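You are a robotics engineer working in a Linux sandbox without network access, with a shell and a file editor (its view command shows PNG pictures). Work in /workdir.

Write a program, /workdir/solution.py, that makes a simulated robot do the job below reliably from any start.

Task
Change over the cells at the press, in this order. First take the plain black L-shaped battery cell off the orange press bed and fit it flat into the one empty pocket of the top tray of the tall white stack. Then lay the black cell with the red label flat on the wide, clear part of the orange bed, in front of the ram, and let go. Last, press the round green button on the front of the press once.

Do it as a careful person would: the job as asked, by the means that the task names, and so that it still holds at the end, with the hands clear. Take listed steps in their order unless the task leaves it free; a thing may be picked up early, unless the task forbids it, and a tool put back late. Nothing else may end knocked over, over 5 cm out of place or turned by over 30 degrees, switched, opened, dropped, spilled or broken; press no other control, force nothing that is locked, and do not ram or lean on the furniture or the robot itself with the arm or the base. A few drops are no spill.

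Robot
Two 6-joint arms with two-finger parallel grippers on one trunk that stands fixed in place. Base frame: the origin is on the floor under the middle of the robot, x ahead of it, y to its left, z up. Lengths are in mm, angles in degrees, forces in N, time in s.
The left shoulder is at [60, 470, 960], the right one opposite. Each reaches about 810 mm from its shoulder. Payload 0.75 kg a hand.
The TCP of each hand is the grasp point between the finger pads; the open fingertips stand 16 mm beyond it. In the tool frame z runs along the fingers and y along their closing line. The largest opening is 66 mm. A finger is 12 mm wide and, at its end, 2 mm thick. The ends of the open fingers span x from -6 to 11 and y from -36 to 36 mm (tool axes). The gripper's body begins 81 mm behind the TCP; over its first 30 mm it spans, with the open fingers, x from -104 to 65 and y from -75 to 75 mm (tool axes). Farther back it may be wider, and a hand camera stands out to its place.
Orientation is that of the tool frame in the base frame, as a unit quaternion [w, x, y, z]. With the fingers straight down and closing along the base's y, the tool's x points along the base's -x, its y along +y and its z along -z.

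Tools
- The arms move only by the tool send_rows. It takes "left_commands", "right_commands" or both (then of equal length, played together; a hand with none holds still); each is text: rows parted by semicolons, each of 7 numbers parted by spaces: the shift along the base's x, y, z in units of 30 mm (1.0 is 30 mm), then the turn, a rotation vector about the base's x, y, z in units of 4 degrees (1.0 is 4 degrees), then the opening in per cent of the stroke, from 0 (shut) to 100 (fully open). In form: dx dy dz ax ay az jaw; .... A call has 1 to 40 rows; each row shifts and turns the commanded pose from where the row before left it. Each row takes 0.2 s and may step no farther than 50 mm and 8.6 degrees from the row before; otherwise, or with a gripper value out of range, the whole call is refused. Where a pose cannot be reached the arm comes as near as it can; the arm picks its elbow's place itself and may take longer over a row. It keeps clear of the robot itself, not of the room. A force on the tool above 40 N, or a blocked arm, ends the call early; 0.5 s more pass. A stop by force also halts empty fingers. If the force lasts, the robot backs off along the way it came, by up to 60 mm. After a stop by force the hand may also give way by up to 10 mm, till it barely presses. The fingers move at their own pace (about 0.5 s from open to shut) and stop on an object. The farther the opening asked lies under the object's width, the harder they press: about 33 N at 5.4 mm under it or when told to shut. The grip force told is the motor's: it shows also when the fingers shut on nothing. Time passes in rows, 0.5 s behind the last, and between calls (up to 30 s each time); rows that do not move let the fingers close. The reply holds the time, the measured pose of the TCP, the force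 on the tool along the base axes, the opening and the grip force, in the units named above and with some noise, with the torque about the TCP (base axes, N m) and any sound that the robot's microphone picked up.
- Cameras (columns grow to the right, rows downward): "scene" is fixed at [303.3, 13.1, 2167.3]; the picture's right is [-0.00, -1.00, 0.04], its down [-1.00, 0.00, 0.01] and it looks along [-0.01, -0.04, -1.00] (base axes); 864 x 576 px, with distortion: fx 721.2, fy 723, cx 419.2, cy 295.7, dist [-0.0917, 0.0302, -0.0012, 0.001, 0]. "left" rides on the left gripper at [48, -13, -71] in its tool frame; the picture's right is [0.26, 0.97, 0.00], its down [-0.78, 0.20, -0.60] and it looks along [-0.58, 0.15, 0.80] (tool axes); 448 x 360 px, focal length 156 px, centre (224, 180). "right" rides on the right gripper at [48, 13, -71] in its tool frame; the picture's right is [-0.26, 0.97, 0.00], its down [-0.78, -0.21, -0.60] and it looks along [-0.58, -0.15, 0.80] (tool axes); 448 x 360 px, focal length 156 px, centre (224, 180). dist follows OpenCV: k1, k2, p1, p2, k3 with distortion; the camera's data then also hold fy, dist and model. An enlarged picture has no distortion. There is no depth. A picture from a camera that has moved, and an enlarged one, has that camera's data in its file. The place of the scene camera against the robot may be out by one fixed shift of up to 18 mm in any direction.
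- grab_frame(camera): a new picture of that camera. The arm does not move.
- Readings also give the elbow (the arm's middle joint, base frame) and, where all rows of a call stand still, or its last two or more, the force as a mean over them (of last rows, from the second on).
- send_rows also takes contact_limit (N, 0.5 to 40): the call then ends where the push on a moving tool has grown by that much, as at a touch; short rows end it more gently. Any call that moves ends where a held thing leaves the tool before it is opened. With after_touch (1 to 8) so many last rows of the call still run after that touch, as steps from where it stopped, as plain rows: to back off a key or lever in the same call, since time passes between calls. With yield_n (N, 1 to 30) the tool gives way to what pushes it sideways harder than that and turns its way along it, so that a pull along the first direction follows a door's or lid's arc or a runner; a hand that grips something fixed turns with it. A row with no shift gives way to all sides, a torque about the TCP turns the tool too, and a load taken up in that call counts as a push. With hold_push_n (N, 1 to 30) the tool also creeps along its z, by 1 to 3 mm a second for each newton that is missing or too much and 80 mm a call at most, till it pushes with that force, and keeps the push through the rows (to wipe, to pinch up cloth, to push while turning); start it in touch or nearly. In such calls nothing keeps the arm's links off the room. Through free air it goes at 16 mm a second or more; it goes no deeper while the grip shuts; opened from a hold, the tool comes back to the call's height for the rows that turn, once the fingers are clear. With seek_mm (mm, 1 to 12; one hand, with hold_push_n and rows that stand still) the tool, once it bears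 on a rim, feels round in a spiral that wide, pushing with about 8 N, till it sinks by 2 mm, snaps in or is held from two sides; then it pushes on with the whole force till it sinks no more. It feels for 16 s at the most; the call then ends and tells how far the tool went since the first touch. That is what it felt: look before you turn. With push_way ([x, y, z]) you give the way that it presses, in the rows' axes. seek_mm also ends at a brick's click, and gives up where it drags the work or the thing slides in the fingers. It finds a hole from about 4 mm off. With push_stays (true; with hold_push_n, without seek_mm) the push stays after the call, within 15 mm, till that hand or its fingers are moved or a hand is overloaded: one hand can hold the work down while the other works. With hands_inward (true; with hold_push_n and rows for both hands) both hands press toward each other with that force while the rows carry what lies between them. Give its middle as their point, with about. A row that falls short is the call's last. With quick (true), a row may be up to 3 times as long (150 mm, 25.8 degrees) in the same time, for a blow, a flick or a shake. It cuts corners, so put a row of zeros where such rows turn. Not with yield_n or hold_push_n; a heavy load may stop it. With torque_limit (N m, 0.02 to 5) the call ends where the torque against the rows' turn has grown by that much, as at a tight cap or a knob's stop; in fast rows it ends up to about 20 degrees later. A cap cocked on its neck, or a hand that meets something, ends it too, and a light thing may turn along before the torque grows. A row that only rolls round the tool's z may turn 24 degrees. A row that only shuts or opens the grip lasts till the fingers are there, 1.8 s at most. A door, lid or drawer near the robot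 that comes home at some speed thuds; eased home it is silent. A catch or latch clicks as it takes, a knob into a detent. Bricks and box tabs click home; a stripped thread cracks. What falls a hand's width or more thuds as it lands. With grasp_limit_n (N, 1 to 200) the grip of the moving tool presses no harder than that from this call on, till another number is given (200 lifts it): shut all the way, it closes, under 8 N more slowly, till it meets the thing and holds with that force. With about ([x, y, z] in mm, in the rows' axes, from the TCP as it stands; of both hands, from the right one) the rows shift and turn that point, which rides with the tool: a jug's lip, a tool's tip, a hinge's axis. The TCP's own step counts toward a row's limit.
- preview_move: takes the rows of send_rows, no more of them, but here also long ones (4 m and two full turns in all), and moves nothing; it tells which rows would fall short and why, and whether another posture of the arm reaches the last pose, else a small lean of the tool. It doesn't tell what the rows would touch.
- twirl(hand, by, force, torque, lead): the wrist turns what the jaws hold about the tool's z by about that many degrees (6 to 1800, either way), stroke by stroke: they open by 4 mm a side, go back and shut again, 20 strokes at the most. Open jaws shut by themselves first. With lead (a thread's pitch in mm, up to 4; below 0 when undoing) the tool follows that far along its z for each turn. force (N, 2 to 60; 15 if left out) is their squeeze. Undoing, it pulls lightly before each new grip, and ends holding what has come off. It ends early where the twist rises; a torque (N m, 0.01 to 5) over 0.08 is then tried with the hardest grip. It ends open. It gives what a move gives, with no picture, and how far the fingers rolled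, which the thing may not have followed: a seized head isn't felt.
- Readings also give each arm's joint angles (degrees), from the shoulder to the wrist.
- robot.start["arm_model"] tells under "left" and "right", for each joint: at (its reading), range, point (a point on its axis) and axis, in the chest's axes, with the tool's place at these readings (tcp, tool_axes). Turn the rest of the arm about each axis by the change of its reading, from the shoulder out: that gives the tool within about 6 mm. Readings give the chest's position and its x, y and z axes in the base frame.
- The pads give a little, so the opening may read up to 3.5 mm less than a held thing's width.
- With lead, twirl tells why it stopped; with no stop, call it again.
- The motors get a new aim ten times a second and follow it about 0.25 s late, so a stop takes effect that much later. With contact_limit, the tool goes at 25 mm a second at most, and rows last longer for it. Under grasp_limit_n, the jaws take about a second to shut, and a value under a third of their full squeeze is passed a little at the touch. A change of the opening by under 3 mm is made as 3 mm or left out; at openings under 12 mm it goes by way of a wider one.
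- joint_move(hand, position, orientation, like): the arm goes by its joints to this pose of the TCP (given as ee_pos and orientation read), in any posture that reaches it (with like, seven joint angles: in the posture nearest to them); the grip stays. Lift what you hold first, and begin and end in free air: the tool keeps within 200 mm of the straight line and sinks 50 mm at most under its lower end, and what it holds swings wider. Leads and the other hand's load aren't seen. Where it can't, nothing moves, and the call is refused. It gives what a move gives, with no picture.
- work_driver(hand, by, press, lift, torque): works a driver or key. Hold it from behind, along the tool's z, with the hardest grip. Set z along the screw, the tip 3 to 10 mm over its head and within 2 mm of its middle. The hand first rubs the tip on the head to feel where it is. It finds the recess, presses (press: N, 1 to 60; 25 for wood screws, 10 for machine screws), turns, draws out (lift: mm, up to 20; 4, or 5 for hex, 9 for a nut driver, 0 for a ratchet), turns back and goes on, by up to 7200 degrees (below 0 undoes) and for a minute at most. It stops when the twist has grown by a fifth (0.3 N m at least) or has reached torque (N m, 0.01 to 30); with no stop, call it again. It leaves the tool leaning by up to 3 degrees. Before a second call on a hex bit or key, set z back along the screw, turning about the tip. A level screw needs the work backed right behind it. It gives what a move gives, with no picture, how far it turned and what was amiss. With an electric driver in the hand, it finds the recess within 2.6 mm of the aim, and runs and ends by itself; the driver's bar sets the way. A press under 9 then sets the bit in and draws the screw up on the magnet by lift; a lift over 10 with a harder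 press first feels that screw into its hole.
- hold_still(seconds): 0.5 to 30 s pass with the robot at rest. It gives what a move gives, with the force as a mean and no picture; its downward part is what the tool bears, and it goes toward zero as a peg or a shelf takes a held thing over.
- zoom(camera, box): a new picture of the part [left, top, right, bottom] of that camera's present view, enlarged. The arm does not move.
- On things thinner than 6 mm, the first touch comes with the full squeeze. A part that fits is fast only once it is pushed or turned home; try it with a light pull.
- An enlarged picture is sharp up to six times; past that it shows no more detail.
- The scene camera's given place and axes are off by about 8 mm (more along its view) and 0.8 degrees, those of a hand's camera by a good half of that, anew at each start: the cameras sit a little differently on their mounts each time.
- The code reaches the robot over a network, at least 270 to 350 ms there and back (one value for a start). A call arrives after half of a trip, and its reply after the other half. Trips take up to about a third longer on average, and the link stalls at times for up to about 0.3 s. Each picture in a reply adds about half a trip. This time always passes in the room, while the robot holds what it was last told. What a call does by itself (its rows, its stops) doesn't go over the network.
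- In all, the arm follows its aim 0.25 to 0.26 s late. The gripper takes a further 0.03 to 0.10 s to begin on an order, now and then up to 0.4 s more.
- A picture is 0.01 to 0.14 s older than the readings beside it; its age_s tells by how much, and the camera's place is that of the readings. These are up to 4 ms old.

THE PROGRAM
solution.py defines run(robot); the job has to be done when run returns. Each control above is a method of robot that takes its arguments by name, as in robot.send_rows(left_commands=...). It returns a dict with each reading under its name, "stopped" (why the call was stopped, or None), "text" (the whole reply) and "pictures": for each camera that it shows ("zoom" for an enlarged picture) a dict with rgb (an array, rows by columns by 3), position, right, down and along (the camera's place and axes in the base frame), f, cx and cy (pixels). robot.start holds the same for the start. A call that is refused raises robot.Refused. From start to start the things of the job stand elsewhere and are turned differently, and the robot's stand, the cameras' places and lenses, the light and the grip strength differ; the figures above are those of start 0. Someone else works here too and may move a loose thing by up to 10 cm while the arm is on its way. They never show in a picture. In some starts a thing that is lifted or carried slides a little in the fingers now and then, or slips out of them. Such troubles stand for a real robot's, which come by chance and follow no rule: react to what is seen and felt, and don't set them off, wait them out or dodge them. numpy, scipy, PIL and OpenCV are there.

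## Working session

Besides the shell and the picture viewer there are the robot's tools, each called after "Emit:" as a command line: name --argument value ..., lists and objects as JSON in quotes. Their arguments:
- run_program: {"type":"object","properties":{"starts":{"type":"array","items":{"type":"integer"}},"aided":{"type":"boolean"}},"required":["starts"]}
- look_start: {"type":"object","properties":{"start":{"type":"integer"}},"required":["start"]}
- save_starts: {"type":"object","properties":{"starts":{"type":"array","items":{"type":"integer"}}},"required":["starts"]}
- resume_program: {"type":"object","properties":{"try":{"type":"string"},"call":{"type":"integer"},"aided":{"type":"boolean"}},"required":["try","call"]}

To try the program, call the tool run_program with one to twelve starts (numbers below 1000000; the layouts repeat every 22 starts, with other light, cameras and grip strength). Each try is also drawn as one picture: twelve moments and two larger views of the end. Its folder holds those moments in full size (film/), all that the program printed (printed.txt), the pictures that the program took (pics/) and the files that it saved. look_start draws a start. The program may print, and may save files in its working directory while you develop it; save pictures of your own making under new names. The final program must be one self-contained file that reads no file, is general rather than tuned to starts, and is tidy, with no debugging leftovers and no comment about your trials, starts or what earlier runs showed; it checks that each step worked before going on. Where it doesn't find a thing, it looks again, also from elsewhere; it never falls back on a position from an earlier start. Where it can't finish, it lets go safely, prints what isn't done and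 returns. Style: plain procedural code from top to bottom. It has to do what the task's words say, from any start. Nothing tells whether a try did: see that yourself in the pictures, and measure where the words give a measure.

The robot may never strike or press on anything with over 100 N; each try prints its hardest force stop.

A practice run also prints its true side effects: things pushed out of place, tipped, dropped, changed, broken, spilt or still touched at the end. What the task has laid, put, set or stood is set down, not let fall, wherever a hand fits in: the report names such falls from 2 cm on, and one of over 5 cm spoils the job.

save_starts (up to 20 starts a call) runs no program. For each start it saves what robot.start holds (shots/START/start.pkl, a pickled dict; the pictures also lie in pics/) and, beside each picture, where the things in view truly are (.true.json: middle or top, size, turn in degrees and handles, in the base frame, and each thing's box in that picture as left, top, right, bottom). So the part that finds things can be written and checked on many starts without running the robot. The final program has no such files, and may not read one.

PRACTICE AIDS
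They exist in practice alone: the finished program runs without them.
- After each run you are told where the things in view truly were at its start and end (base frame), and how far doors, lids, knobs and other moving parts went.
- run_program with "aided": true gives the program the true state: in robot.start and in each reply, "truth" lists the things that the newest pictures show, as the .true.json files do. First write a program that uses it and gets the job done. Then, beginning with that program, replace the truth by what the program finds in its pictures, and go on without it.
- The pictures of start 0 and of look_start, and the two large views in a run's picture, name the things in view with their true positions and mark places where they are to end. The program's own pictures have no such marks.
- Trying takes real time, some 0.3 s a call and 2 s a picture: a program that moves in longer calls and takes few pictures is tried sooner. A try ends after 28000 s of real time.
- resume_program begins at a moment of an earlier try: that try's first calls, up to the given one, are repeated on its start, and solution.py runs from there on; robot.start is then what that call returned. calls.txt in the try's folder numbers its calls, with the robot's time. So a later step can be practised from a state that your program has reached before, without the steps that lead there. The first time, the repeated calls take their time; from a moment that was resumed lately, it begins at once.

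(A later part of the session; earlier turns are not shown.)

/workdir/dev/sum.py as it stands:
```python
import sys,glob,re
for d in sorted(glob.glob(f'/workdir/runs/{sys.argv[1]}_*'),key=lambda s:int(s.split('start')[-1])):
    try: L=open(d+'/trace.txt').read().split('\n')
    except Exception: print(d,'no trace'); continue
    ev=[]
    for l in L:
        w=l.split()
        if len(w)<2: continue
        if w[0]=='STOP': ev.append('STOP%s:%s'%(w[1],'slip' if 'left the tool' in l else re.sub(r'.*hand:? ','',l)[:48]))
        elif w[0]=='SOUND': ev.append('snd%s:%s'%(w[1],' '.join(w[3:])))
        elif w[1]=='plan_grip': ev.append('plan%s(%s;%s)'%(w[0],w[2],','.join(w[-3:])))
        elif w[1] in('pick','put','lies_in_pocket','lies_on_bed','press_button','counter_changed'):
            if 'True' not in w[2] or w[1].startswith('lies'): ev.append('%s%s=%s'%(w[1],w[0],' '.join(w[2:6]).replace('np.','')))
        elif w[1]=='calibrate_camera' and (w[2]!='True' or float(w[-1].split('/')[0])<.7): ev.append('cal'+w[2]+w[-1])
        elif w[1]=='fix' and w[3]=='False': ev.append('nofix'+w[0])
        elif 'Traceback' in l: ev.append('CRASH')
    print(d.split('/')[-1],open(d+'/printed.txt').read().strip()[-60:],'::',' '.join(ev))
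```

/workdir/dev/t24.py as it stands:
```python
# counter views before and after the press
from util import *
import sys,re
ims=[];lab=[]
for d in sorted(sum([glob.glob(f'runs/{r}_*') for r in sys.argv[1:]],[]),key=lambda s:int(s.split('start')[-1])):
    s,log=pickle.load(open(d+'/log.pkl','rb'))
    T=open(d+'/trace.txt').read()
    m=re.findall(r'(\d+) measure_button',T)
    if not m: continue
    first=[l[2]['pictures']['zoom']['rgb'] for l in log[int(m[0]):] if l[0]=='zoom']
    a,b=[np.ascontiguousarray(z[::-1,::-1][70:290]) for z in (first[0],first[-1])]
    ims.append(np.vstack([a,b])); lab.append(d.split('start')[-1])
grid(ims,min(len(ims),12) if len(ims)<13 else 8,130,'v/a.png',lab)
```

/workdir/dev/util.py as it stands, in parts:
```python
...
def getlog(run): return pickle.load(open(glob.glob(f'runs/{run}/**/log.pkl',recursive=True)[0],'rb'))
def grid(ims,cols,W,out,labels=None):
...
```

Emit:
run_program --starts '[30,31,32,33,44,45,51,34,35,36]'

```text
start 30: the program ran to its end; ended at 213 s after 83 calls; force stops 0; side effects: none; picture: runs/028_start30/film.png
truly, at the start (base frame, mm): battery cell middle [435.0, 43.0, 877.0], turned 144.0 degrees; top tray middle right pocket top [429.0, 251.0, 860.0], turned -89.0 degrees; red-flagged battery cell middle [390.0, -290.0, 762.0], turned -90.0 degrees; orange press bed top [425.0, 48.0, 875.0], turned -90.0 degrees; green press button middle [368.0, -60.0, 836.0], slid to -0.0 (shut 0.0, open 3.0); cell tabs middle [388.0, 31.0, 878.0], turned to 18.0 degrees (shut 0.0, open 20.0); cell tabs middle [368.0, 219.0, 863.0], turned to 12.7 degrees (shut 0.0, open 20.0); battery cell middle [330.0, 249.0, 862.0], turned -89.0 degrees; press ram middle [529.0, 0.0, 931.0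], slid to 0.0 (shut 0.0, open 10.0); press power switch middle [348.0, -70.0, 789.0], turned to 22.0 degrees (shut -22.0, open 22.0); cell tray middle [426.0, 313.0, 861.0], turned -89.0 degrees; battery cell middle [528.0, 253.0, 862.0], turned -89.0 degrees; cell tray middle [426.0, 313.0, 852.0], turned -89.0 degrees; cell tabs middle [364.0, 343.0, 863.0], turned to 17.4 degrees (shut 0.0, open 20.0); cell tray middle [426.0, 313.0, 842.0], turned -89.0 degrees; cell tray middle [426.0, 313.0, 833.0], turned -89.0 degrees
truly, at the end (base frame, mm): battery cell middle [426.0, 253.0, 862.0], turned -89.0 degrees; top tray middle right pocket top [427.0, 251.0, 860.0], turned -89.0 degrees; red-flagged battery cell middle [424.0, 47.0, 877.0], turned -90.0 degrees; orange press bed top [425.0, 48.0, 875.0], turned -90.0 degrees; green press button middle [368.0, -60.0, 836.0], slid to -0.0 (shut 0.0, open 3.0); battery cell middle [326.0, 373.0, 862.0], turned -89.0 degrees; battery cell middle [425.0, 375.0, 862.0], turned -89.0 degrees; cell tabs middle [363.0, 343.0, 863.0], turned to 17.4 degrees (shut 0.0, open 20.0); cell tabs middle [462.0, 345.0, 863.0], turned to 17.4 degrees (shut 0.0, open 20.0); cell tray middle [424.0, 313.0, 861.0], turned -89.0 degrees; battery cell middle [523.0, 377.0, 862.0], turned -89.0 degrees; cell tray middle [426.0, 313.0, 852.0], turned -89.0 degrees; cell tray middle [426.0, 313.0, 842.0], turned -89.0 degrees; cell tray middle [426.0, 313.0, 833.0], turned -89.0 degrees; cell tray middle [426.0, 313.0, 823.0], turned -89.0 degrees; digital caliper middle [393.0, -390.0, 763.0], turned -167.0 degrees
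truly, parts that move: green press button slides from 0 (shut) to 3 (open) mm: -0 at the start, -0 to 3 on the way, -0 at the end; cell tabs turns from 0 (shut) to 20 (open) degrees: 18 at the start, 18 to 18 on the way, 18 at the end; cell tabs turns from 0 (shut) to 20 (open) degrees: 12.7 at the start, 12.7 to 12.7 on the way, 12.7 at the end; press ram slides from 0 (shut) to 10 (open) mm: 0 at the start, 0 to 0 on the way, 0 at the end; press power switch turns from -22 (shut) to 22 (open) degrees: 22 at the start, 22 to 22 on the way, 22 at the end; cell tabs turns from 0 (shut) to 20 (open) degrees: 17.4 at the start, 17.4 to 17.4 on the way, 17.4 at the end; cell tabs turns from 0 (shut) to 20 (open) degrees: 17.4 at the start, 17.4 to 17.4 on the way, 17.4 at the end; cell tabs turns from 0 (shut) to 20 (open) degrees: 16.5 at the start, 16.5 to 16.5 on the way, 16.5 at the end
Done.

start 31: the program ran to its end; ended at 220 s after 88 calls; force stops 0; side effects: none; picture: runs/028_start31/film.png
truly, at the start (base frame, mm): battery cell middle [447.0, 58.0, 877.0], turned -135.0 degrees; top tray middle right pocket top [429.0, 251.0, 860.0], turned -89.0 degrees; red-flagged battery cell middle [390.0, -290.0, 762.0], turned -90.0 degrees; green press button middle [368.0, -60.0, 836.0], slid to -0.0 (shut 0.0, open 3.0); cell tabs middle [368.0, 219.0, 863.0], turned to 12.7 degrees (shut 0.0, open 20.0); battery cell middle [330.0, 249.0, 862.0], turned -89.0 degrees; cell tabs middle [451.0, 10.0, 878.0], turned to 18.0 degrees (shut 0.0, open 20.0); press ram middle [529.0, 0.0, 931.0], slid to 0.0 (shut 0.0, open 10.0); cell tray middle [426.0, 313.0, 861.0], turned -89.0 degrees; cell tabs middle [364.0, 343.0, 863.0],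 turned to 17.4 degrees (shut 0.0, open 20.0); cell tray middle [426.0, 313.0, 852.0], turned -89.0 degrees; battery cell middle [527.0, 253.0, 862.0], turned -89.0 degrees; cell tray middle [426.0, 313.0, 842.0], turned -89.0 degrees; cell tray middle [426.0, 313.0, 833.0], turned -89.0 degrees; battery cell middle [327.0, 373.0, 862.0], turned -88.0 degrees; cell tray middle [426.0, 313.0, 823.0], turned -89.0 degrees
truly, at the end (base frame, mm): battery cell middle [427.0, 252.0, 862.0], turned -89.0 degrees; top tray middle right pocket top [429.0, 251.0, 860.0], turned -89.0 degrees; red-flagged battery cell middle [425.0, 47.0, 877.0], turned -90.0 degrees; orange press bed top [425.0, 48.0, 875.0], turned -90.0 degrees; green press button middle [368.0, -60.0, 836.0], slid to -0.0 (shut 0.0, open 3.0); battery cell middle [326.0, 373.0, 862.0], turned -89.0 degrees; battery cell middle [425.0, 375.0, 862.0], turned -88.0 degrees; cell tabs middle [364.0, 343.0, 863.0], turned to 17.4 degrees (shut 0.0, open 20.0); cell tabs middle [463.0, 346.0, 863.0], turned to 17.4 degrees (shut 0.0, open 20.0); cell tray middle [426.0, 313.0, 861.0], turned -89.0 degrees; battery cell middle [524.0, 377.0, 862.0], turned -89.0 degrees; cell tray middle [427.0, 313.0, 852.0], turned -88.0 degrees; cell tray middle [426.0, 313.0, 842.0], turned -89.0 degrees; digital caliper middle [393.0, -389.0, 763.0], turned -167.0 degrees; cell tray middle [426.0, 313.0, 833.0], turned -89.0 degrees; cell tray middle [426.0, 313.0, 823.0], turned -89.0 degrees
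truly, parts that move: green press button slides from 0 (shut) to 3 (open) mm: -0 at the start, -0 to 3 on the way, -0 at the end; cell tabs turns from 0 (shut) to 20 (open) degrees: 12.7 at the start, 12.7 to 12.7 on the way, 12.7 at the end; cell tabs turns from 0 (shut) to 20 (open) degrees: 18 at the start, 18 to 18 on the way, 18 at the end; press ram slides from 0 (shut) to 10 (open) mm: 0 at the start, 0 to 0 on the way, 0 at the end; cell tabs turns from 0 (shut) to 20 (open) degrees: 17.4 at the start, 17.4 to 17.4 on the way, 17.4 at the end; press power switch turns from -22 (shut) to 22 (open) degrees: 22 at the start, 22 to 22 on the way, 22 at the end; cell tabs turns from 0 (shut) to 20 (open) degrees: 17.4 at the start, 17.4 to 17.4 on the way, 17.4 at the end; caliper thumb wheel turns from 0 (shut) to 360 (open) degrees: 38.2 at the start, 38.2 to 38.2 on the way, 38.2 at the end
Done.

start 32: the program ran to its end; ended at 227 s after 85 calls; force stops 0; side effects: none; picture: runs/028_start32/film.png
truly, at the start (base frame, mm): battery cell middle [417.0, 66.0, 877.0], turned -15.0 degrees; top tray middle right pocket top [429.0, 251.0, 860.0], turned -89.0 degrees; red-flagged battery cell middle [390.0, -290.0, 762.0], turned -90.0 degrees; orange press bed top [425.0, 48.0, 875.0], turned -90.0 degrees; green press button middle [368.0, -60.0, 836.0], slid to -0.0 (shut 0.0, open 3.0); cell tabs middle [368.0, 219.0, 863.0], turned to 12.7 degrees (shut 0.0, open 20.0); battery cell middle [330.0, 249.0, 862.0], turned -89.0 degrees; cell tabs middle [457.0, 93.0, 878.0], turned to 18.0 degrees (shut 0.0, open 20.0); cell tabs middle [364.0, 343.0, 863.0], turned to 17.4 degrees (shut 0.0, open 20.0); cell tray middle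 [426.0, 313.0, 861.0], turned -89.0 degrees; cell tray middle [426.0, 313.0, 852.0], turned -89.0 degrees; battery cell middle [327.0, 373.0, 862.0], turned -88.0 degrees; cell tray middle [426.0, 313.0, 842.0], turned -89.0 degrees; counter reset button middle [371.0, -8.0, 836.0], slid to -0.0 (shut 0.0, open 2.0); cell tray middle [426.0, 313.0, 833.0], turned -89.0 degrees; battery cell middle [527.0, 253.0, 862.0], turned -89.0 degrees
truly, at the end (base frame, mm): battery cell middle [430.0, 251.0, 862.0], turned -88.0 degrees; top tray middle right pocket top [431.0, 250.0, 860.0], turned -88.0 degrees; red-flagged battery cell middle [428.0, 43.0, 877.0], turned -90.0 degrees; orange press bed top [425.0, 48.0, 875.0], turned -90.0 degrees; green press button middle [368.0, -60.0, 836.0], slid to -0.0 (shut 0.0, open 3.0); battery cell middle [328.0, 371.0, 862.0], turned -89.0 degrees; battery cell middle [427.0, 374.0, 862.0], turned -88.0 degrees; cell tabs middle [366.0, 342.0, 863.0], turned to 17.3 degrees (shut 0.0, open 20.0); cell tabs middle [465.0, 344.0, 863.0], turned to 17.3 degrees (shut 0.0, open 20.0); cell tray middle [428.0, 312.0, 861.0], turned -88.0 degrees; cell tray middle [428.0, 312.0, 852.0], turned -88.0 degrees; battery cell middle [526.0, 376.0, 862.0], turned -89.0 degrees; cell tray middle [426.0, 313.0, 842.0], turned -89.0 degrees; cell tray middle [426.0, 312.0, 833.0], turned -89.0 degrees; cell tray middle [426.0, 313.0, 823.0], turned -89.0 degrees; cell tray middle [426.0, 313.0, 814.0], turned -88.0 degrees
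truly, parts that move: green press button slides from 0 (shut) to 3 (open) mm: -0 at the start, -0 to 3 on the way, -0 at the end; cell tabs turns from 0 (shut) to 20 (open) degrees: 12.7 at the start, 12.7 to 12.7 on the way, 12.7 at the end; cell tabs turns from 0 (shut) to 20 (open) degrees: 18 at the start, 18 to 18 on the way, 18 at the end; cell tabs turns from 0 (shut) to 20 (open) degrees: 17.4 at the start, 17.4 to 17.4 on the way, 17.4 at the end; counter reset button slides from 0 (shut) to 2 (open) mm: -0 at the start, -0 to -0 on the way, -0 at the end; cell tabs turns from 0 (shut) to 20 (open) degrees: 17.4 at the start, 17.3 to 17.4 on the way, 17.3 at the end; press power switch turns from -22 (shut) to 22 (open) degrees: 22 at the start, 22 to 22 on the way, 22 at the end; press ram slides from 0 (shut) to 10 (open) mm: 0 at the start, 0 to 0 on the way, 0 at the end
Done.

start 33: the program ran to its end; ended at 253 s after 100 calls; force stops 0; side effects: none; picture: runs/028_start33/film.png
truly, at the start (base frame, mm): battery cell middle [415.0, 53.0, 877.0], turned -115.0 degrees; top tray middle right pocket top [429.0, 251.0, 860.0], turned -89.0 degrees; red-flagged battery cell middle [390.0, -290.0, 762.0], turned -90.0 degrees; orange press bed top [425.0, 48.0, 875.0], turned -90.0 degrees; green press button middle [368.0, -60.0, 836.0], slid to -0.0 (shut 0.0, open 3.0); cell tabs middle [368.0, 219.0, 863.0], turned to 12.7 degrees (shut 0.0, open 20.0); battery cell middle [330.0, 249.0, 862.0], turned -89.0 degrees; cell tabs middle [436.0, 9.0, 878.0], turned to 18.0 degrees (shut 0.0, open 20.0); press ram middle [529.0, 0.0, 931.0], slid to 0.0 (shut 0.0, open 10.0); cell tray middle [426.0, 313.0, 861.0],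 turned -89.0 degrees; cell tabs middle [364.0, 343.0, 863.0], turned to 17.4 degrees (shut 0.0, open 20.0); cell tray middle [426.0, 313.0, 852.0], turned -89.0 degrees; cell tray middle [426.0, 313.0, 842.0], turned -89.0 degrees; battery cell middle [528.0, 253.0, 862.0], turned -89.0 degrees; battery cell middle [327.0, 372.0, 862.0], turned -89.0 degrees; cell tray middle [426.0, 313.0, 833.0], turned -89.0 degrees
truly, at the end (base frame, mm): battery cell middle [430.0, 251.0, 862.0], turned -88.0 degrees; top tray middle right pocket top [432.0, 249.0, 860.0], turned -88.0 degrees; red-flagged battery cell middle [426.0, 46.0, 877.0], turned -90.0 degrees; orange press bed top [425.0, 48.0, 875.0], turned -90.0 degrees; green press button middle [368.0, -60.0, 836.0], slid to -0.0 (shut 0.0, open 3.0); battery cell middle [329.0, 370.0, 862.0], turned -88.0 degrees; battery cell middle [428.0, 373.0, 862.0], turned -88.0 degrees; cell tabs middle [367.0, 341.0, 863.0], turned to 17.3 degrees (shut 0.0, open 20.0); cell tabs middle [466.0, 344.0, 863.0], turned to 17.3 degrees (shut 0.0, open 20.0); cell tray middle [429.0, 311.0, 861.0], turned -88.0 degrees; battery cell middle [527.0, 376.0, 862.0], turned -88.0 degrees; cell tray middle [429.0, 312.0, 852.0], turned -88.0 degrees; cell tray middle [428.0, 312.0, 842.0], turned -88.0 degrees; cell tray middle [427.0, 312.0, 833.0], turned -88.0 degrees; cell tray middle [427.0, 312.0, 823.0], turned -88.0 degrees; digital caliper middle [393.0, -390.0, 763.0], turned -167.0 degrees
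truly, parts that move: green press button slides from 0 (shut) to 3 (open) mm: -0 at the start, -0 to 3 on the way, -0 at the end; cell tabs turns from 0 (shut) to 20 (open) degrees: 12.7 at the start, 12.7 to 12.7 on the way, 12.7 at the end; cell tabs turns from 0 (shut) to 20 (open) degrees: 18 at the start, 18 to 18 on the way, 18 at the end; press ram slides from 0 (shut) to 10 (open) mm: 0 at the start, 0 to 0 on the way, 0 at the end; cell tabs turns from 0 (shut) to 20 (open) degrees: 17.4 at the start, 17.4 to 17.4 on the way, 17.4 at the end; press power switch turns from -22 (shut) to 22 (open) degrees: 22 at the start, 22 to 22 on the way, 22 at the end; cell tabs turns from 0 (shut) to 20 (open) degrees: 17.4 at the start, 17.4 to 17.4 on the way, 17.4 at the end; cell tabs turns from 0 (shut) to 20 (open) degrees: 16.5 at the start, 16.5 to 16.5 on the way, 16.5 at the end
Done.

start 44: the program ran to its end; ended at 261 s after 114 calls; force stops 0; side effects: none; picture: runs/028_start44/film.png
truly, at the start (base frame, mm): battery cell middle [430.0, 11.0, 877.0], turned -44.0 degrees; top tray middle right pocket top [429.0, 201.0, 860.0], turned -89.0 degrees; red-flagged battery cell middle [390.0, -340.0, 762.0], turned -90.0 degrees; orange press bed top [425.0, -2.0, 875.0], turned -90.0 degrees; green press button middle [368.0, -110.0, 836.0], slid to -0.0 (shut 0.0, open 3.0); cell tabs middle [368.0, 169.0, 863.0], turned to 12.7 degrees (shut 0.0, open 20.0); battery cell middle [330.0, 199.0, 862.0], turned -89.0 degrees; cell tray middle [426.0, 263.0, 861.0], turned -89.0 degrees; cell tabs middle [364.0, 293.0, 863.0], turned to 17.4 degrees (shut 0.0, open 20.0); cell tray middle [426.0, 263.0, 852.0], turned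 -89.0 degrees; counter reset button middle [371.0, -58.0, 836.0], slid to -0.0 (shut 0.0, open 2.0); cell tray middle [426.0, 263.0, 842.0], turned -89.0 degrees; battery cell middle [527.0, 203.0, 862.0], turned -89.0 degrees; press ram middle [529.0, -50.0, 931.0], slid to 0.0 (shut 0.0, open 10.0); battery cell middle [327.0, 323.0, 862.0], turned -88.0 degrees; cell tray middle [426.0, 263.0, 833.0], turned -89.0 degrees
truly, at the end (base frame, mm): battery cell middle [427.0, 200.0, 862.0], turned -89.0 degrees; top tray middle right pocket top [428.0, 201.0, 860.0], turned -89.0 degrees; red-flagged battery cell middle [425.0, -3.0, 877.0], turned -90.0 degrees; orange press bed top [425.0, -2.0, 875.0], turned -90.0 degrees; green press button middle [368.0, -110.0, 836.0], slid to -0.0 (shut 0.0, open 3.0); battery cell middle [326.0, 323.0, 862.0], turned -89.0 degrees; battery cell middle [425.0, 325.0, 862.0], turned -89.0 degrees; cell tabs middle [364.0, 293.0, 863.0], turned to 17.3 degrees (shut 0.0, open 20.0); digital caliper middle [393.0, -439.0, 763.0], turned -167.0 degrees; cell tabs middle [463.0, 295.0, 863.0], turned to 17.3 degrees (shut 0.0, open 20.0); caliper thumb wheel middle [439.0, -434.0, 766.0], turned to 38.2 degrees (shut 0.0, open 360.0); battery cell middle [524.0, 327.0, 862.0], turned -89.0 degrees; cell tray middle [426.0, 263.0, 861.0], turned -89.0 degrees; caliper slider middle [484.0, -436.0, 769.0], slid to 4.0 (shut 0.0, open 190.0); cell tray middle [427.0, 262.0, 852.0], turned -88.0 degrees; cell tray middle [426.0, 263.0, 842.0], turned -89.0 degrees
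truly, parts that move: green press button slides from 0 (shut) to 3 (open) mm: -0 at the start, -0 to 3 on the way, -0 at the end; cell tabs turns from 0 (shut) to 20 (open) degrees: 12.7 at the start, 12.6 to 12.7 on the way, 12.6 at the end; cell tabs turns from 0 (shut) to 20 (open) degrees: 17.4 at the start, 17.3 to 17.4 on the way, 17.3 at the end; counter reset button slides from 0 (shut) to 2 (open) mm: -0 at the start, -0 to -0 on the way, -0 at the end; press ram slides from 0 (shut) to 10 (open) mm: 0 at the start, 0 to 0 on the way, 0 at the end; cell tabs turns from 0 (shut) to 20 (open) degrees: 17.4 at the start, 12.6 to 17.4 on the way, 17.3 at the end; press power switch turns from -22 (shut) to 22 (open) degrees: 22 at the start, 22 to 22 on the way, 22 at the end; caliper thumb wheel turns from 0 (shut) to 360 (open) degrees: 38.2 at the start, 38.2 to 38.2 on the way, 38.2 at the end
Done.

start 45: the program ran to its end; ended at 215 s after 83 calls; force stops 0; side effects: none; picture: runs/028_start45/film.png
truly, at the start (base frame, mm): battery cell middle [433.0, 13.0, 877.0], turned 0.0 degrees; top tray middle right pocket top [429.0, 201.0, 860.0], turned -89.0 degrees; red-flagged battery cell middle [390.0, -340.0, 762.0], turned -90.0 degrees; orange press bed top [425.0, -2.0, 875.0], turned -90.0 degrees; cell tabs middle [427.0, -371.0, 762.0], turned to -0.0 degrees (shut 0.0, open 20.0); press ram middle [529.0, -50.0, 931.0], slid to 0.0 (shut 0.0, open 10.0); caliper thumb wheel middle [439.0, -434.0, 766.0], turned to 38.2 degrees (shut 0.0, open 360.0); caliper slider middle [484.0, -436.0, 769.0], slid to 4.0 (shut 0.0, open 190.0); digital caliper middle [393.0, -439.0, 763.0], turned -167.0 degrees; press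 power switch middle [348.0, -120.0, 789.0], turned to 22.0 degrees (shut -22.0, open 22.0); parts bin middle [718.0, -344.0, 854.0], turned -90.0 degrees; battery cell middle [425.0, 325.0, 862.0], turned -88.0 degrees; battery cell middle [327.0, 323.0, 862.0], turned -88.0 degrees; desk fan vanes middle [763.0, -105.0, 1075.0], turned to 0.0 degrees (shut 0.0, open 180.0); parts bin middle [718.0, -344.0, 792.0], turned -90.0 degrees; blue tester clamp middle [714.0, 689.0, 816.0], turned to 61.9 degrees (shut 0.0, open 62.0)
truly, at the end (base frame, mm): battery cell middle [427.0, 200.0, 862.0], turned -89.0 degrees; top tray middle right pocket top [429.0, 201.0, 860.0], turned -89.0 degrees; red-flagged battery cell middle [425.0, -4.0, 877.0], turned -90.0 degrees; orange press bed top [425.0, -2.0, 875.0], turned -90.0 degrees; battery cell middle [327.0, 323.0, 862.0], turned -89.0 degrees; battery cell middle [426.0, 325.0, 862.0], turned -88.0 degrees; cell tabs middle [365.0, 293.0, 863.0], turned to 17.4 degrees (shut 0.0, open 20.0); digital caliper middle [393.0, -439.0, 763.0], turned -167.0 degrees; cell tabs middle [464.0, 296.0, 863.0], turned to 17.4 degrees (shut 0.0, open 20.0); caliper thumb wheel middle [439.0, -434.0, 766.0], turned to 38.2 degrees (shut 0.0, open 360.0); battery cell middle [525.0, 327.0, 862.0], turned -89.0 degrees; cell tray middle [427.0, 263.0, 861.0], turned -89.0 degrees; cell tray middle [427.0, 263.0, 852.0], turned -89.0 degrees; caliper slider middle [484.0, -436.0, 769.0], slid to 4.0 (shut 0.0, open 190.0); cell tray middle [426.0, 263.0, 842.0], turned -89.0 degrees; cell tray middle [426.0, 263.0, 833.0], turned -89.0 degrees
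truly, parts that move: cell tabs turns from 0 (shut) to 20 (open) degrees: -0 at the start, -0 to -0 on the way, -0 at the end; press ram slides from 0 (shut) to 10 (open) mm: 0 at the start, 0 to 0 on the way, 0 at the end; caliper thumb wheel turns from 0 (shut) to 360 (open) degrees: 38.2 at the start, 38.2 to 38.2 on the way, 38.2 at the end; caliper slider slides from 0 (shut) to 190 (open) mm: 4 at the start, 4 to 4 on the way, 4 at the end; press power switch turns from -22 (shut) to 22 (open) degrees: 22 at the start, 22 to 22 on the way, 22 at the end; desk fan vanes turns from 0 (shut) to 180 (open) degrees: 0 at the start, 0 to 0 on the way, 0 at the end; blue tester clamp turns from 0 (shut) to 62 (open) degrees: 61.9 at the start, 61.9 to 61.9 on the way, 61.9 at the end; cell tabs turns from 0 (shut) to 20 (open) degrees: -0 at the start, -0 to -0 on the way, -0 at the end
Done.

start 51: the program ran to its end; ended at 237 s after 97 calls; force stops 0; side effects: none; picture: runs/028_start51/film.png
truly, at the start (base frame, mm): battery cell middle [418.0, 12.0, 877.0], turned -95.0 degrees; top tray middle right pocket top [429.0, 201.0, 860.0], turned -89.0 degrees; red-flagged battery cell middle [390.0, -340.0, 762.0], turned -90.0 degrees; orange press bed top [425.0, -2.0, 875.0], turned -90.0 degrees; green press button middle [368.0, -110.0, 836.0], slid to -0.0 (shut 0.0, open 3.0); cell tabs middle [368.0, 169.0, 863.0], turned to 12.7 degrees (shut 0.0, open 20.0); battery cell middle [330.0, 199.0, 862.0], turned -89.0 degrees; cell tabs middle [452.0, -22.0, 878.0], turned to 18.0 degrees (shut 0.0, open 20.0); counter reset button middle [371.0, -58.0, 836.0], slid to -0.0 (shut 0.0, open 2.0); press ram middle [529.0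, -50.0, 931.0], slid to 0.0 (shut 0.0, open 10.0); cell tabs middle [364.0, 293.0, 863.0], turned to 17.4 degrees (shut 0.0, open 20.0); cell tray middle [426.0, 263.0, 861.0], turned -89.0 degrees; battery cell middle [327.0, 323.0, 862.0], turned -88.0 degrees; cell tray middle [426.0, 263.0, 852.0], turned -89.0 degrees; press power switch middle [348.0, -120.0, 789.0], turned to 22.0 degrees (shut -22.0, open 22.0); cell tray middle [426.0, 263.0, 842.0], turned -89.0 degrees
truly, at the end (base frame, mm): battery cell middle [427.0, 203.0, 862.0], turned -89.0 degrees; top tray middle right pocket top [429.0, 201.0, 860.0], turned -89.0 degrees; red-flagged battery cell middle [425.0, -3.0, 877.0], turned -90.0 degrees; orange press bed top [425.0, -2.0, 875.0], turned -90.0 degrees; green press button middle [368.0, -110.0, 836.0], slid to -0.0 (shut 0.0, open 3.0); battery cell middle [425.0, 325.0, 862.0], turned -89.0 degrees; battery cell middle [327.0, 323.0, 862.0], turned -89.0 degrees; cell tabs middle [364.0, 293.0, 863.0], turned to 17.4 degrees (shut 0.0, open 20.0); digital caliper middle [393.0, -439.0, 763.0], turned -167.0 degrees; caliper thumb wheel middle [439.0, -434.0, 766.0], turned to 38.2 degrees (shut 0.0, open 360.0); cell tabs middle [463.0, 295.0, 863.0], turned to 17.4 degrees (shut 0.0, open 20.0); battery cell middle [525.0, 327.0, 862.0], turned -89.0 degrees; caliper slider middle [484.0, -436.0, 769.0], slid to 4.0 (shut 0.0, open 190.0); cell tray middle [427.0, 263.0, 861.0], turned -89.0 degrees; cell tray middle [427.0, 263.0, 852.0], turned -88.0 degrees; cell tray middle [426.0, 263.0, 842.0], turned -89.0 degrees
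truly, parts that move: green press button slides from 0 (shut) to 3 (open) mm: -0 at the start, -0 to 3 on the way, -0 at the end; cell tabs turns from 0 (shut) to 20 (open) degrees: 12.7 at the start, 12.7 to 12.7 on the way, 12.7 at the end; cell tabs turns from 0 (shut) to 20 (open) degrees: 18 at the start, 18 to 18 on the way, 18 at the end; counter reset button slides from 0 (shut) to 2 (open) mm: -0 at the start, -0 to -0 on the way, -0 at the end; press ram slides from 0 (shut) to 10 (open) mm: 0 at the start, 0 to 0 on the way, 0 at the end; cell tabs turns from 0 (shut) to 20 (open) degrees: 17.4 at the start, 17.4 to 17.4 on the way, 17.4 at the end; press power switch turns from -22 (shut) to 22 (open) degrees: 22 at the start, 22 to 22 on the way, 22 at the end; cell tabs turns from 0 (shut) to 20 (open) degrees: 17.4 at the start, 17.4 to 17.4 on the way, 17.4 at the end
Done.

start 34: the program ran to its end; ended at 298 s after 128 calls; force stops 0; side effects: none; picture: runs/028_start34/film.png
truly, at the start (base frame, mm): battery cell middle [424.0, 54.0, 877.0], turned 12.0 degrees; red-flagged battery cell middle [390.0, -290.0, 762.0], turned -90.0 degrees; orange press bed top [425.0, 48.0, 875.0], turned -90.0 degrees; green press button middle [368.0, -60.0, 836.0], slid to -0.0 (shut 0.0, open 3.0); cell tabs middle [447.0, 96.0, 878.0], turned to 18.0 degrees (shut 0.0, open 20.0); cell tabs middle [368.0, 219.0, 863.0], turned to 12.7 degrees (shut 0.0, open 20.0); battery cell middle [330.0, 249.0, 862.0], turned -89.0 degrees; press ram middle [529.0, 0.0, 931.0], slid to 0.0 (shut 0.0, open 10.0); press power switch middle [348.0, -70.0, 789.0], turned to 22.0 degrees (shut -22.0, open 22.0); battery cell middle [528.0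, 253.0, 862.0], turned -89.0 degrees; cell tray middle [426.0, 313.0, 861.0], turned -89.0 degrees; cell tray middle [426.0, 313.0, 852.0], turned -89.0 degrees; cell tabs middle [364.0, 343.0, 863.0], turned to 17.4 degrees (shut 0.0, open 20.0); cell tray middle [426.0, 313.0, 842.0], turned -89.0 degrees; cell tabs middle [565.0, 223.0, 863.0], turned to 16.5 degrees (shut 0.0, open 20.0); cell tray middle [426.0, 313.0, 833.0], turned -89.0 degrees
truly, at the end (base frame, mm): battery cell middle [429.0, 251.0, 862.0], turned -89.0 degrees; top tray middle right pocket top [431.0, 251.0, 860.0], turned -89.0 degrees; red-flagged battery cell middle [425.0, 48.0, 877.0], turned -91.0 degrees; orange press bed top [425.0, 48.0, 875.0], turned -90.0 degrees; green press button middle [368.0, -60.0, 836.0], slid to -0.0 (shut 0.0, open 3.0); battery cell middle [328.0, 372.0, 862.0], turned -89.0 degrees; battery cell middle [427.0, 375.0, 862.0], turned -89.0 degrees; cell tabs middle [366.0, 343.0, 863.0], turned to 17.4 degrees (shut 0.0, open 20.0); cell tabs middle [465.0, 345.0, 863.0], turned to 17.4 degrees (shut 0.0, open 20.0); cell tray middle [428.0, 312.0, 861.0], turned -89.0 degrees; cell tray middle [428.0, 312.0, 852.0], turned -88.0 degrees; battery cell middle [526.0, 377.0, 862.0], turned -89.0 degrees; cell tray middle [427.0, 313.0, 842.0], turned -88.0 degrees; digital caliper middle [393.0, -390.0, 763.0], turned -167.0 degrees; cell tray middle [426.0, 312.0, 833.0], turned -89.0 degrees; cell tray middle [426.0, 313.0, 823.0], turned -89.0 degrees
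truly, parts that move: green press button slides from 0 (shut) to 3 (open) mm: -0 at the start, -0 to 3 on the way, -0 at the end; cell tabs turns from 0 (shut) to 20 (open) degrees: 18 at the start, 18 to 18 on the way, 18 at the end; cell tabs turns from 0 (shut) to 20 (open) degrees: 12.7 at the start, 12.7 to 12.7 on the way, 12.7 at the end; press ram slides from 0 (shut) to 10 (open) mm: 0 at the start, 0 to 0 on the way, 0 at the end; press power switch turns from -22 (shut) to 22 (open) degrees: 22 at the start, 22 to 22 on the way, 22 at the end; cell tabs turns from 0 (shut) to 20 (open) degrees: 17.4 at the start, 17.4 to 17.4 on the way, 17.4 at the end; cell tabs turns from 0 (shut) to 20 (open) degrees: 16.5 at the start, 16.5 to 16.5 on the way, 16.5 at the end; cell tabs turns from 0 (shut) to 20 (open) degrees: 17.4 at the start, 17.4 to 17.4 on the way, 17.4 at the end
Done.

start 35: the program ran to its end; ended at 214 s after 82 calls; force stops 0; side effects: none; picture: runs/028_start35/film.png
truly, at the start (base frame, mm): battery cell middle [405.0, 38.0, 877.0], turned 24.0 degrees; top tray middle right pocket top [429.0, 251.0, 860.0], turned -89.0 degrees; red-flagged battery cell middle [390.0, -290.0, 762.0], turned -90.0 degrees; orange press bed top [425.0, 48.0, 875.0], turned -90.0 degrees; green press button middle [368.0, -60.0, 836.0], slid to -0.0 (shut 0.0, open 3.0); cell tabs middle [418.0, 84.0, 878.0], turned to 18.0 degrees (shut 0.0, open 20.0); battery cell middle [330.0, 249.0, 862.0], turned -89.0 degrees; cell tabs middle [368.0, 219.0, 863.0], turned to 12.7 degrees (shut 0.0, open 20.0); press power switch middle [348.0, -70.0, 789.0], turned to 22.0 degrees (shut -22.0, open 22.0); press ram middle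 [529.0, 0.0, 931.0], slid to 0.0 (shut 0.0, open 10.0); cell tabs middle [364.0, 343.0, 863.0], turned to 17.4 degrees (shut 0.0, open 20.0); battery cell middle [327.0, 372.0, 862.0], turned -89.0 degrees; cell tray middle [426.0, 313.0, 861.0], turned -89.0 degrees; cell tray middle [426.0, 313.0, 852.0], turned -89.0 degrees; cell tray middle [426.0, 313.0, 842.0], turned -89.0 degrees; cell tabs middle [427.0, -321.0, 762.0], turned to -0.0 degrees (shut 0.0, open 20.0)
truly, at the end (base frame, mm): battery cell middle [428.0, 251.0, 862.0], turned -89.0 degrees; top tray middle right pocket top [430.0, 251.0, 860.0], turned -89.0 degrees; red-flagged battery cell middle [426.0, 48.0, 877.0], turned -90.0 degrees; orange press bed top [425.0, 48.0, 875.0], turned -90.0 degrees; green press button middle [368.0, -60.0, 836.0], slid to -0.0 (shut 0.0, open 3.0); battery cell middle [327.0, 373.0, 862.0], turned -89.0 degrees; battery cell middle [426.0, 375.0, 862.0], turned -88.0 degrees; cell tabs middle [365.0, 343.0, 863.0], turned to 17.4 degrees (shut 0.0, open 20.0); cell tabs middle [464.0, 345.0, 863.0], turned to 17.4 degrees (shut 0.0, open 20.0); battery cell middle [525.0, 377.0, 862.0], turned -89.0 degrees; digital caliper middle [393.0, -390.0, 763.0], turned -167.0 degrees; cell tray middle [427.0, 313.0, 861.0], turned -89.0 degrees; cell tray middle [427.0, 313.0, 852.0], turned -88.0 degrees; caliper thumb wheel middle [439.0, -384.0, 766.0], turned to 38.2 degrees (shut 0.0, open 360.0); cell tray middle [426.0, 313.0, 842.0], turned -89.0 degrees; cell tray middle [426.0, 313.0, 833.0], turned -89.0 degrees
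truly, parts that move: green press button slides from 0 (shut) to 3 (open) mm: -0 at the start, -0 to 3 on the way, -0 at the end; cell tabs turns from 0 (shut) to 20 (open) degrees: 18 at the start, 18 to 18 on the way, 18 at the end; cell tabs turns from 0 (shut) to 20 (open) degrees: 12.7 at the start, 12.7 to 12.7 on the way, 12.7 at the end; press power switch turns from -22 (shut) to 22 (open) degrees: 22 at the start, 22 to 22 on the way, 22 at the end; press ram slides from 0 (shut) to 10 (open) mm: 0 at the start, 0 to 0 on the way, 0 at the end; cell tabs turns from 0 (shut) to 20 (open) degrees: 17.4 at the start, 17.4 to 17.4 on the way, 17.4 at the end; cell tabs turns from 0 (shut) to 20 (open) degrees: -0 at the start, -0 to -0 on the way, -0 at the end; cell tabs turns from 0 (shut) to 20 (open) degrees: 17.4 at the start, 17.4 to 17.4 on the way, 17.4 at the end
Done.

start 36: the program ran to its end; ended at 222 s after 89 calls; force stops 0; side effects: none; picture: runs/028_start36/film.png
truly, at the start (base frame, mm): battery cell middle [432.0, 38.0, 877.0], turned -110.0 degrees; top tray middle right pocket top [429.0, 251.0, 860.0], turned -89.0 degrees; red-flagged battery cell middle [390.0, -290.0, 762.0], turned -90.0 degrees; orange press bed top [425.0, 48.0, 875.0], turned -90.0 degrees; green press button middle [368.0, -60.0, 836.0], slid to -0.0 (shut 0.0, open 3.0); cell tabs middle [368.0, 219.0, 863.0], turned to 12.7 degrees (shut 0.0, open 20.0); battery cell middle [330.0, 249.0, 862.0], turned -89.0 degrees; cell tabs middle [456.0, -4.0, 878.0], turned to 18.0 degrees (shut 0.0, open 20.0); press ram middle [529.0, 0.0, 931.0], slid to 0.0 (shut 0.0, open 10.0); press power switch middle [348.0, -70.0, 789.0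], turned to 22.0 degrees (shut -22.0, open 22.0); cell tray middle [426.0, 313.0, 861.0], turned -89.0 degrees; cell tabs middle [364.0, 343.0, 863.0], turned to 17.4 degrees (shut 0.0, open 20.0); cell tray middle [426.0, 313.0, 852.0], turned -89.0 degrees; battery cell middle [528.0, 253.0, 862.0], turned -89.0 degrees; cell tray middle [426.0, 313.0, 842.0], turned -89.0 degrees; cell tray middle [426.0, 313.0, 833.0], turned -89.0 degrees
truly, at the end (base frame, mm): battery cell middle [429.0, 251.0, 862.0], turned -89.0 degrees; top tray middle right pocket top [430.0, 251.0, 860.0], turned -88.0 degrees; red-flagged battery cell middle [427.0, 47.0, 877.0], turned -90.0 degrees; orange press bed top [425.0, 48.0, 875.0], turned -90.0 degrees; green press button middle [368.0, -60.0, 836.0], slid to -0.0 (shut 0.0, open 3.0); battery cell middle [426.0, 375.0, 862.0], turned -88.0 degrees; battery cell middle [327.0, 372.0, 862.0], turned -88.0 degrees; cell tabs middle [365.0, 342.0, 863.0], turned to 17.4 degrees (shut 0.0, open 20.0); cell tabs middle [464.0, 345.0, 863.0], turned to 17.4 degrees (shut 0.0, open 20.0); battery cell middle [525.0, 377.0, 862.0], turned -89.0 degrees; cell tray middle [427.0, 313.0, 861.0], turned -88.0 degrees; cell tray middle [427.0, 313.0, 852.0], turned -89.0 degrees; digital caliper middle [393.0, -390.0, 763.0], turned -167.0 degrees; cell tray middle [426.0, 313.0, 842.0], turned -89.0 degrees; cell tray middle [426.0, 313.0, 833.0], turned -89.0 degrees; caliper thumb wheel middle [439.0, -384.0, 766.0], turned to 38.2 degrees (shut 0.0, open 360.0)
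truly, parts that move: green press button slides from 0 (shut) to 3 (open) mm: -0 at the start, -0 to 3 on the way, -0 at the end; cell tabs turns from 0 (shut) to 20 (open) degrees: 12.7 at the start, 12.7 to 12.7 on the way, 12.7 at the end; cell tabs turns from 0 (shut) to 20 (open) degrees: 18 at the start, 18 to 18 on the way, 18 at the end; press ram slides from 0 (shut) to 10 (open) mm: 0 at the start, 0 to 0 on the way, 0 at the end; press power switch turns from -22 (shut) to 22 (open) degrees: 22 at the start, 22 to 22 on the way, 22 at the end; cell tabs turns from 0 (shut) to 20 (open) degrees: 17.4 at the start, 17.4 to 17.4 on the way, 17.4 at the end; cell tabs turns from 0 (shut) to 20 (open) degrees: 17.4 at the start, 17.4 to 17.4 on the way, 17.4 at the end; cell tabs turns from 0 (shut) to 20 (open) degrees: 16.5 at the start, 16.5 to 16.5 on the way, 16.5 at the end
Done.
```

```bash
cd /workdir; python3 dev/sum.py 028 | cut -c1-420; python3 - <<'E'
s=open('dev/t24.py').read()
s=s.replace("""    m=re.findall(r'(\\d+) measure_button',T)
    if not m: continue
    first=[l[2]['pictures']['zoom']['rgb'] for l in log[int(m[0]):] if l[0]=='zoom']
""","""    if 'measure_button' not in T: continue
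    first=[l[2]['pictures']['zoom']['rgb'] for l in log if l[0]=='zoom'][-2:]
""")
open('dev/t24.py','w').write(s)
E
cd dev; python3 - <<'E'
import os; os.chdir('/workdir'); os.system('python3 dev/t24.py 028')
E
grep -h counter_changed /workdir/runs/028*/trace.txt | tr '\n' ';'
```

```text
028_start30 Done. :: plan12(2.4;180,28,0) lies_in_pocket35=True [-2.7 -1.6 -2.4 plan45(1.3;180,22,0) lies_on_bed66=True [ 0.5 -0.6 snd76:click click
028_start31 Done. :: plan12(3.4;180,28,-9) lies_in_pocket37=True [-0.6 -1. -2. plan48(1.3;180,22,0) lies_on_bed71=True [-0.1 -0.4 -2.3 snd81:click
028_start32 Done. :: plan12(0.1;180,0,0) lies_in_pocket36=True [-0.5 -1.2 -1.4 plan47(2.4;180,28,0) lies_on_bed68=True [ 4.1 3.3 snd78:click
028_start33 Done. :: plan12(0.0;0,8,0) STOP24:slip put27=False lies_in_pocket31=False [28.4 -5.7 10.1 plan31(0.0;0,8,0) lies_in_pocket52=True [-0.1 -1. -2.6 plan62(2.4;180,28,0) lies_on_bed83=True [ 0.9 1.4 snd93:click
028_start34 Done. :: plan12(1.5;0,22,0) STOP23:slip pick26=False plan27(0.8;180,-8,0) lies_in_pocket55=True [ 0.2 -1.4 plan65(2.4;180,28,0) STOP77:slip put80=False lies_on_bed86=False [22.2 9.1 -0.6 plan86(3.7;180,28,-9) lies_on_bed107=True [-1.3 0.1 -2.2 snd121:click
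028_start35 Done. :: plan13(0.1;180,0,0) lies_in_pocket37=True [-0.4 -0.3 -1.1 calTrue0.69/50 plan47(1.3;180,22,0) lies_on_bed68=True [-1.4 0.9 -3.3 snd76:click
028_start36 Done. :: plan13(3.3;180,8,-9) lies_in_pocket38=True [-0.6 -0.1 -2. plan48(1.3;180,22,0) lies_on_bed69=True [-0.9 2.2 -3.1 snd83:click
028_start44 Done. :: plan12(1.3;0,22,0) lies_in_pocket39=True [ 0.3 -0.1 plan48(0.1;180,8,0) STOP59:slip pick62=False plan63(0.5;180,15,0) lies_on_bed98=True [ 1.4 -0.2 snd108:click
028_start45 Done. :: plan13(1.4;0,22,0) lies_in_pocket38=True [ 1.6 -0.4 plan48(0.1;180,8,0) lies_on_bed69=True [ 2. 0.2 snd77:click
028_start51 Done. :: plan13(0.0;0,8,0) STOP24:slip pick27=False plan28(0.5;0,15,0) lies_in_pocket51=True [-0.7 -0.7 -2.1 plan60(0.5;180,15,0) lies_on_bed81=True [ 1. 0.4 snd91:click click
 79 counter_changed True 1083 1050; 84 counter_changed True 1201 1160; 81 counter_changed True 950 937; 96 counter_changed True 1163 1099;124 counter_changed True 1246 1214; 79 counter_changed True 1067 1012; 86 counter_changed True 1273 1243;111 counter_changed True 1114 1075; 80 counter_changed True 1081 1046; 94 counter_changed True 1177 1105;
```

View /workdir/v/a.png

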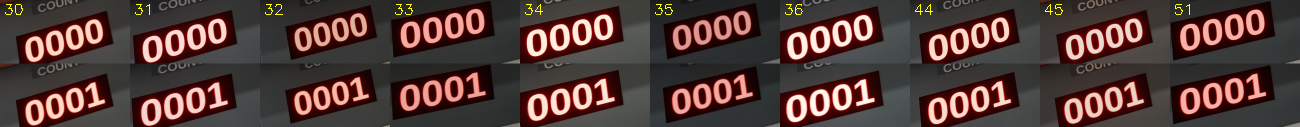

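```bash
cd /workdir; python3 dev/sum.py 013 | grep -E "start(10|7) " | cut -c1-700;  python3 dev/sum.py 012 | grep -E "start9 " | cut -c1-500; ls runs/013_start10/film | tail -2; python3 - <<'E'
import sys; sys.path.insert(0,'dev')
from util import *
ims=[];lab=[]
for r in ('013_start10','013_start7','012_start9'):
    s,log=getlog(r)
    z=[(i,l[2]['pictures']['zoom']['rgb']) for i,l in enumerate(log) if l[0]=='zoom' and l[1]['camera']=='scene']
    i,p=z[-1]; h,w=p.shape[:2]
    ims.append(p[int(h*.25):int(h*.75),int(w*.2):int(w*.9)]); lab.append(r+' %d'%i)
grid(ims,2,640,'v/a.png',lab)
E
```

```text
013_start7 Done. :: plan13(0.0;0,8,0) STOP24:slip pick27=False plan28(0.3;180,0,0) lies_in_pocket49=False_ [-0.7 1.2 5.2 plan49(0.0;180,8,0) pick62=False lies_in_pocket63=True [-0.3 2.3 -1.6 plan72(0.4;180,8,0) STOP86:the force on the tool passed its limit at 40 N t lies_on_bed93=True [ 0.3 1.1 snd101:click
013_start10 bel cell does not lie on the bed, the button is not pressed. :: plan12(0.1;180,0,0) STOP26:slip put29=False lies_in_pocket34=False_ [-17.4 -16.1 8.6 plan34(0.0;0,8,0) lies_in_pocket53=True [ 0.8 -1.9 plan63(2.4;180,28,0) pick67=False plan70(2.9;180,28,-4.5) pick74=False plan77(2.9;180,28,4.5) pick81=False plan84(3.4;180,28,-9) pick88=False plan91(3.4;180,28,9) pick95=False plan98(3.6;0,-22,0) STOP110:slip put113=False plan117(3.6;0,-22,0) STOP129:slip put132=False plan136(3.6;0,-22,0) pick140=False plan143(4.1;0,-22,-4.5)
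012_start9 pocket, the red-label cell not laid, the button not pressed. :: plan12(3.4;180,28,-9) pick24=False plan25(2.3;180,22,-9) pick37=False plan38(1.9;180,22,-4.5) pick50=False plan51(2.4;180,28,0) STOP64:slip put67=False
10_334s.png
11_389s.png
```

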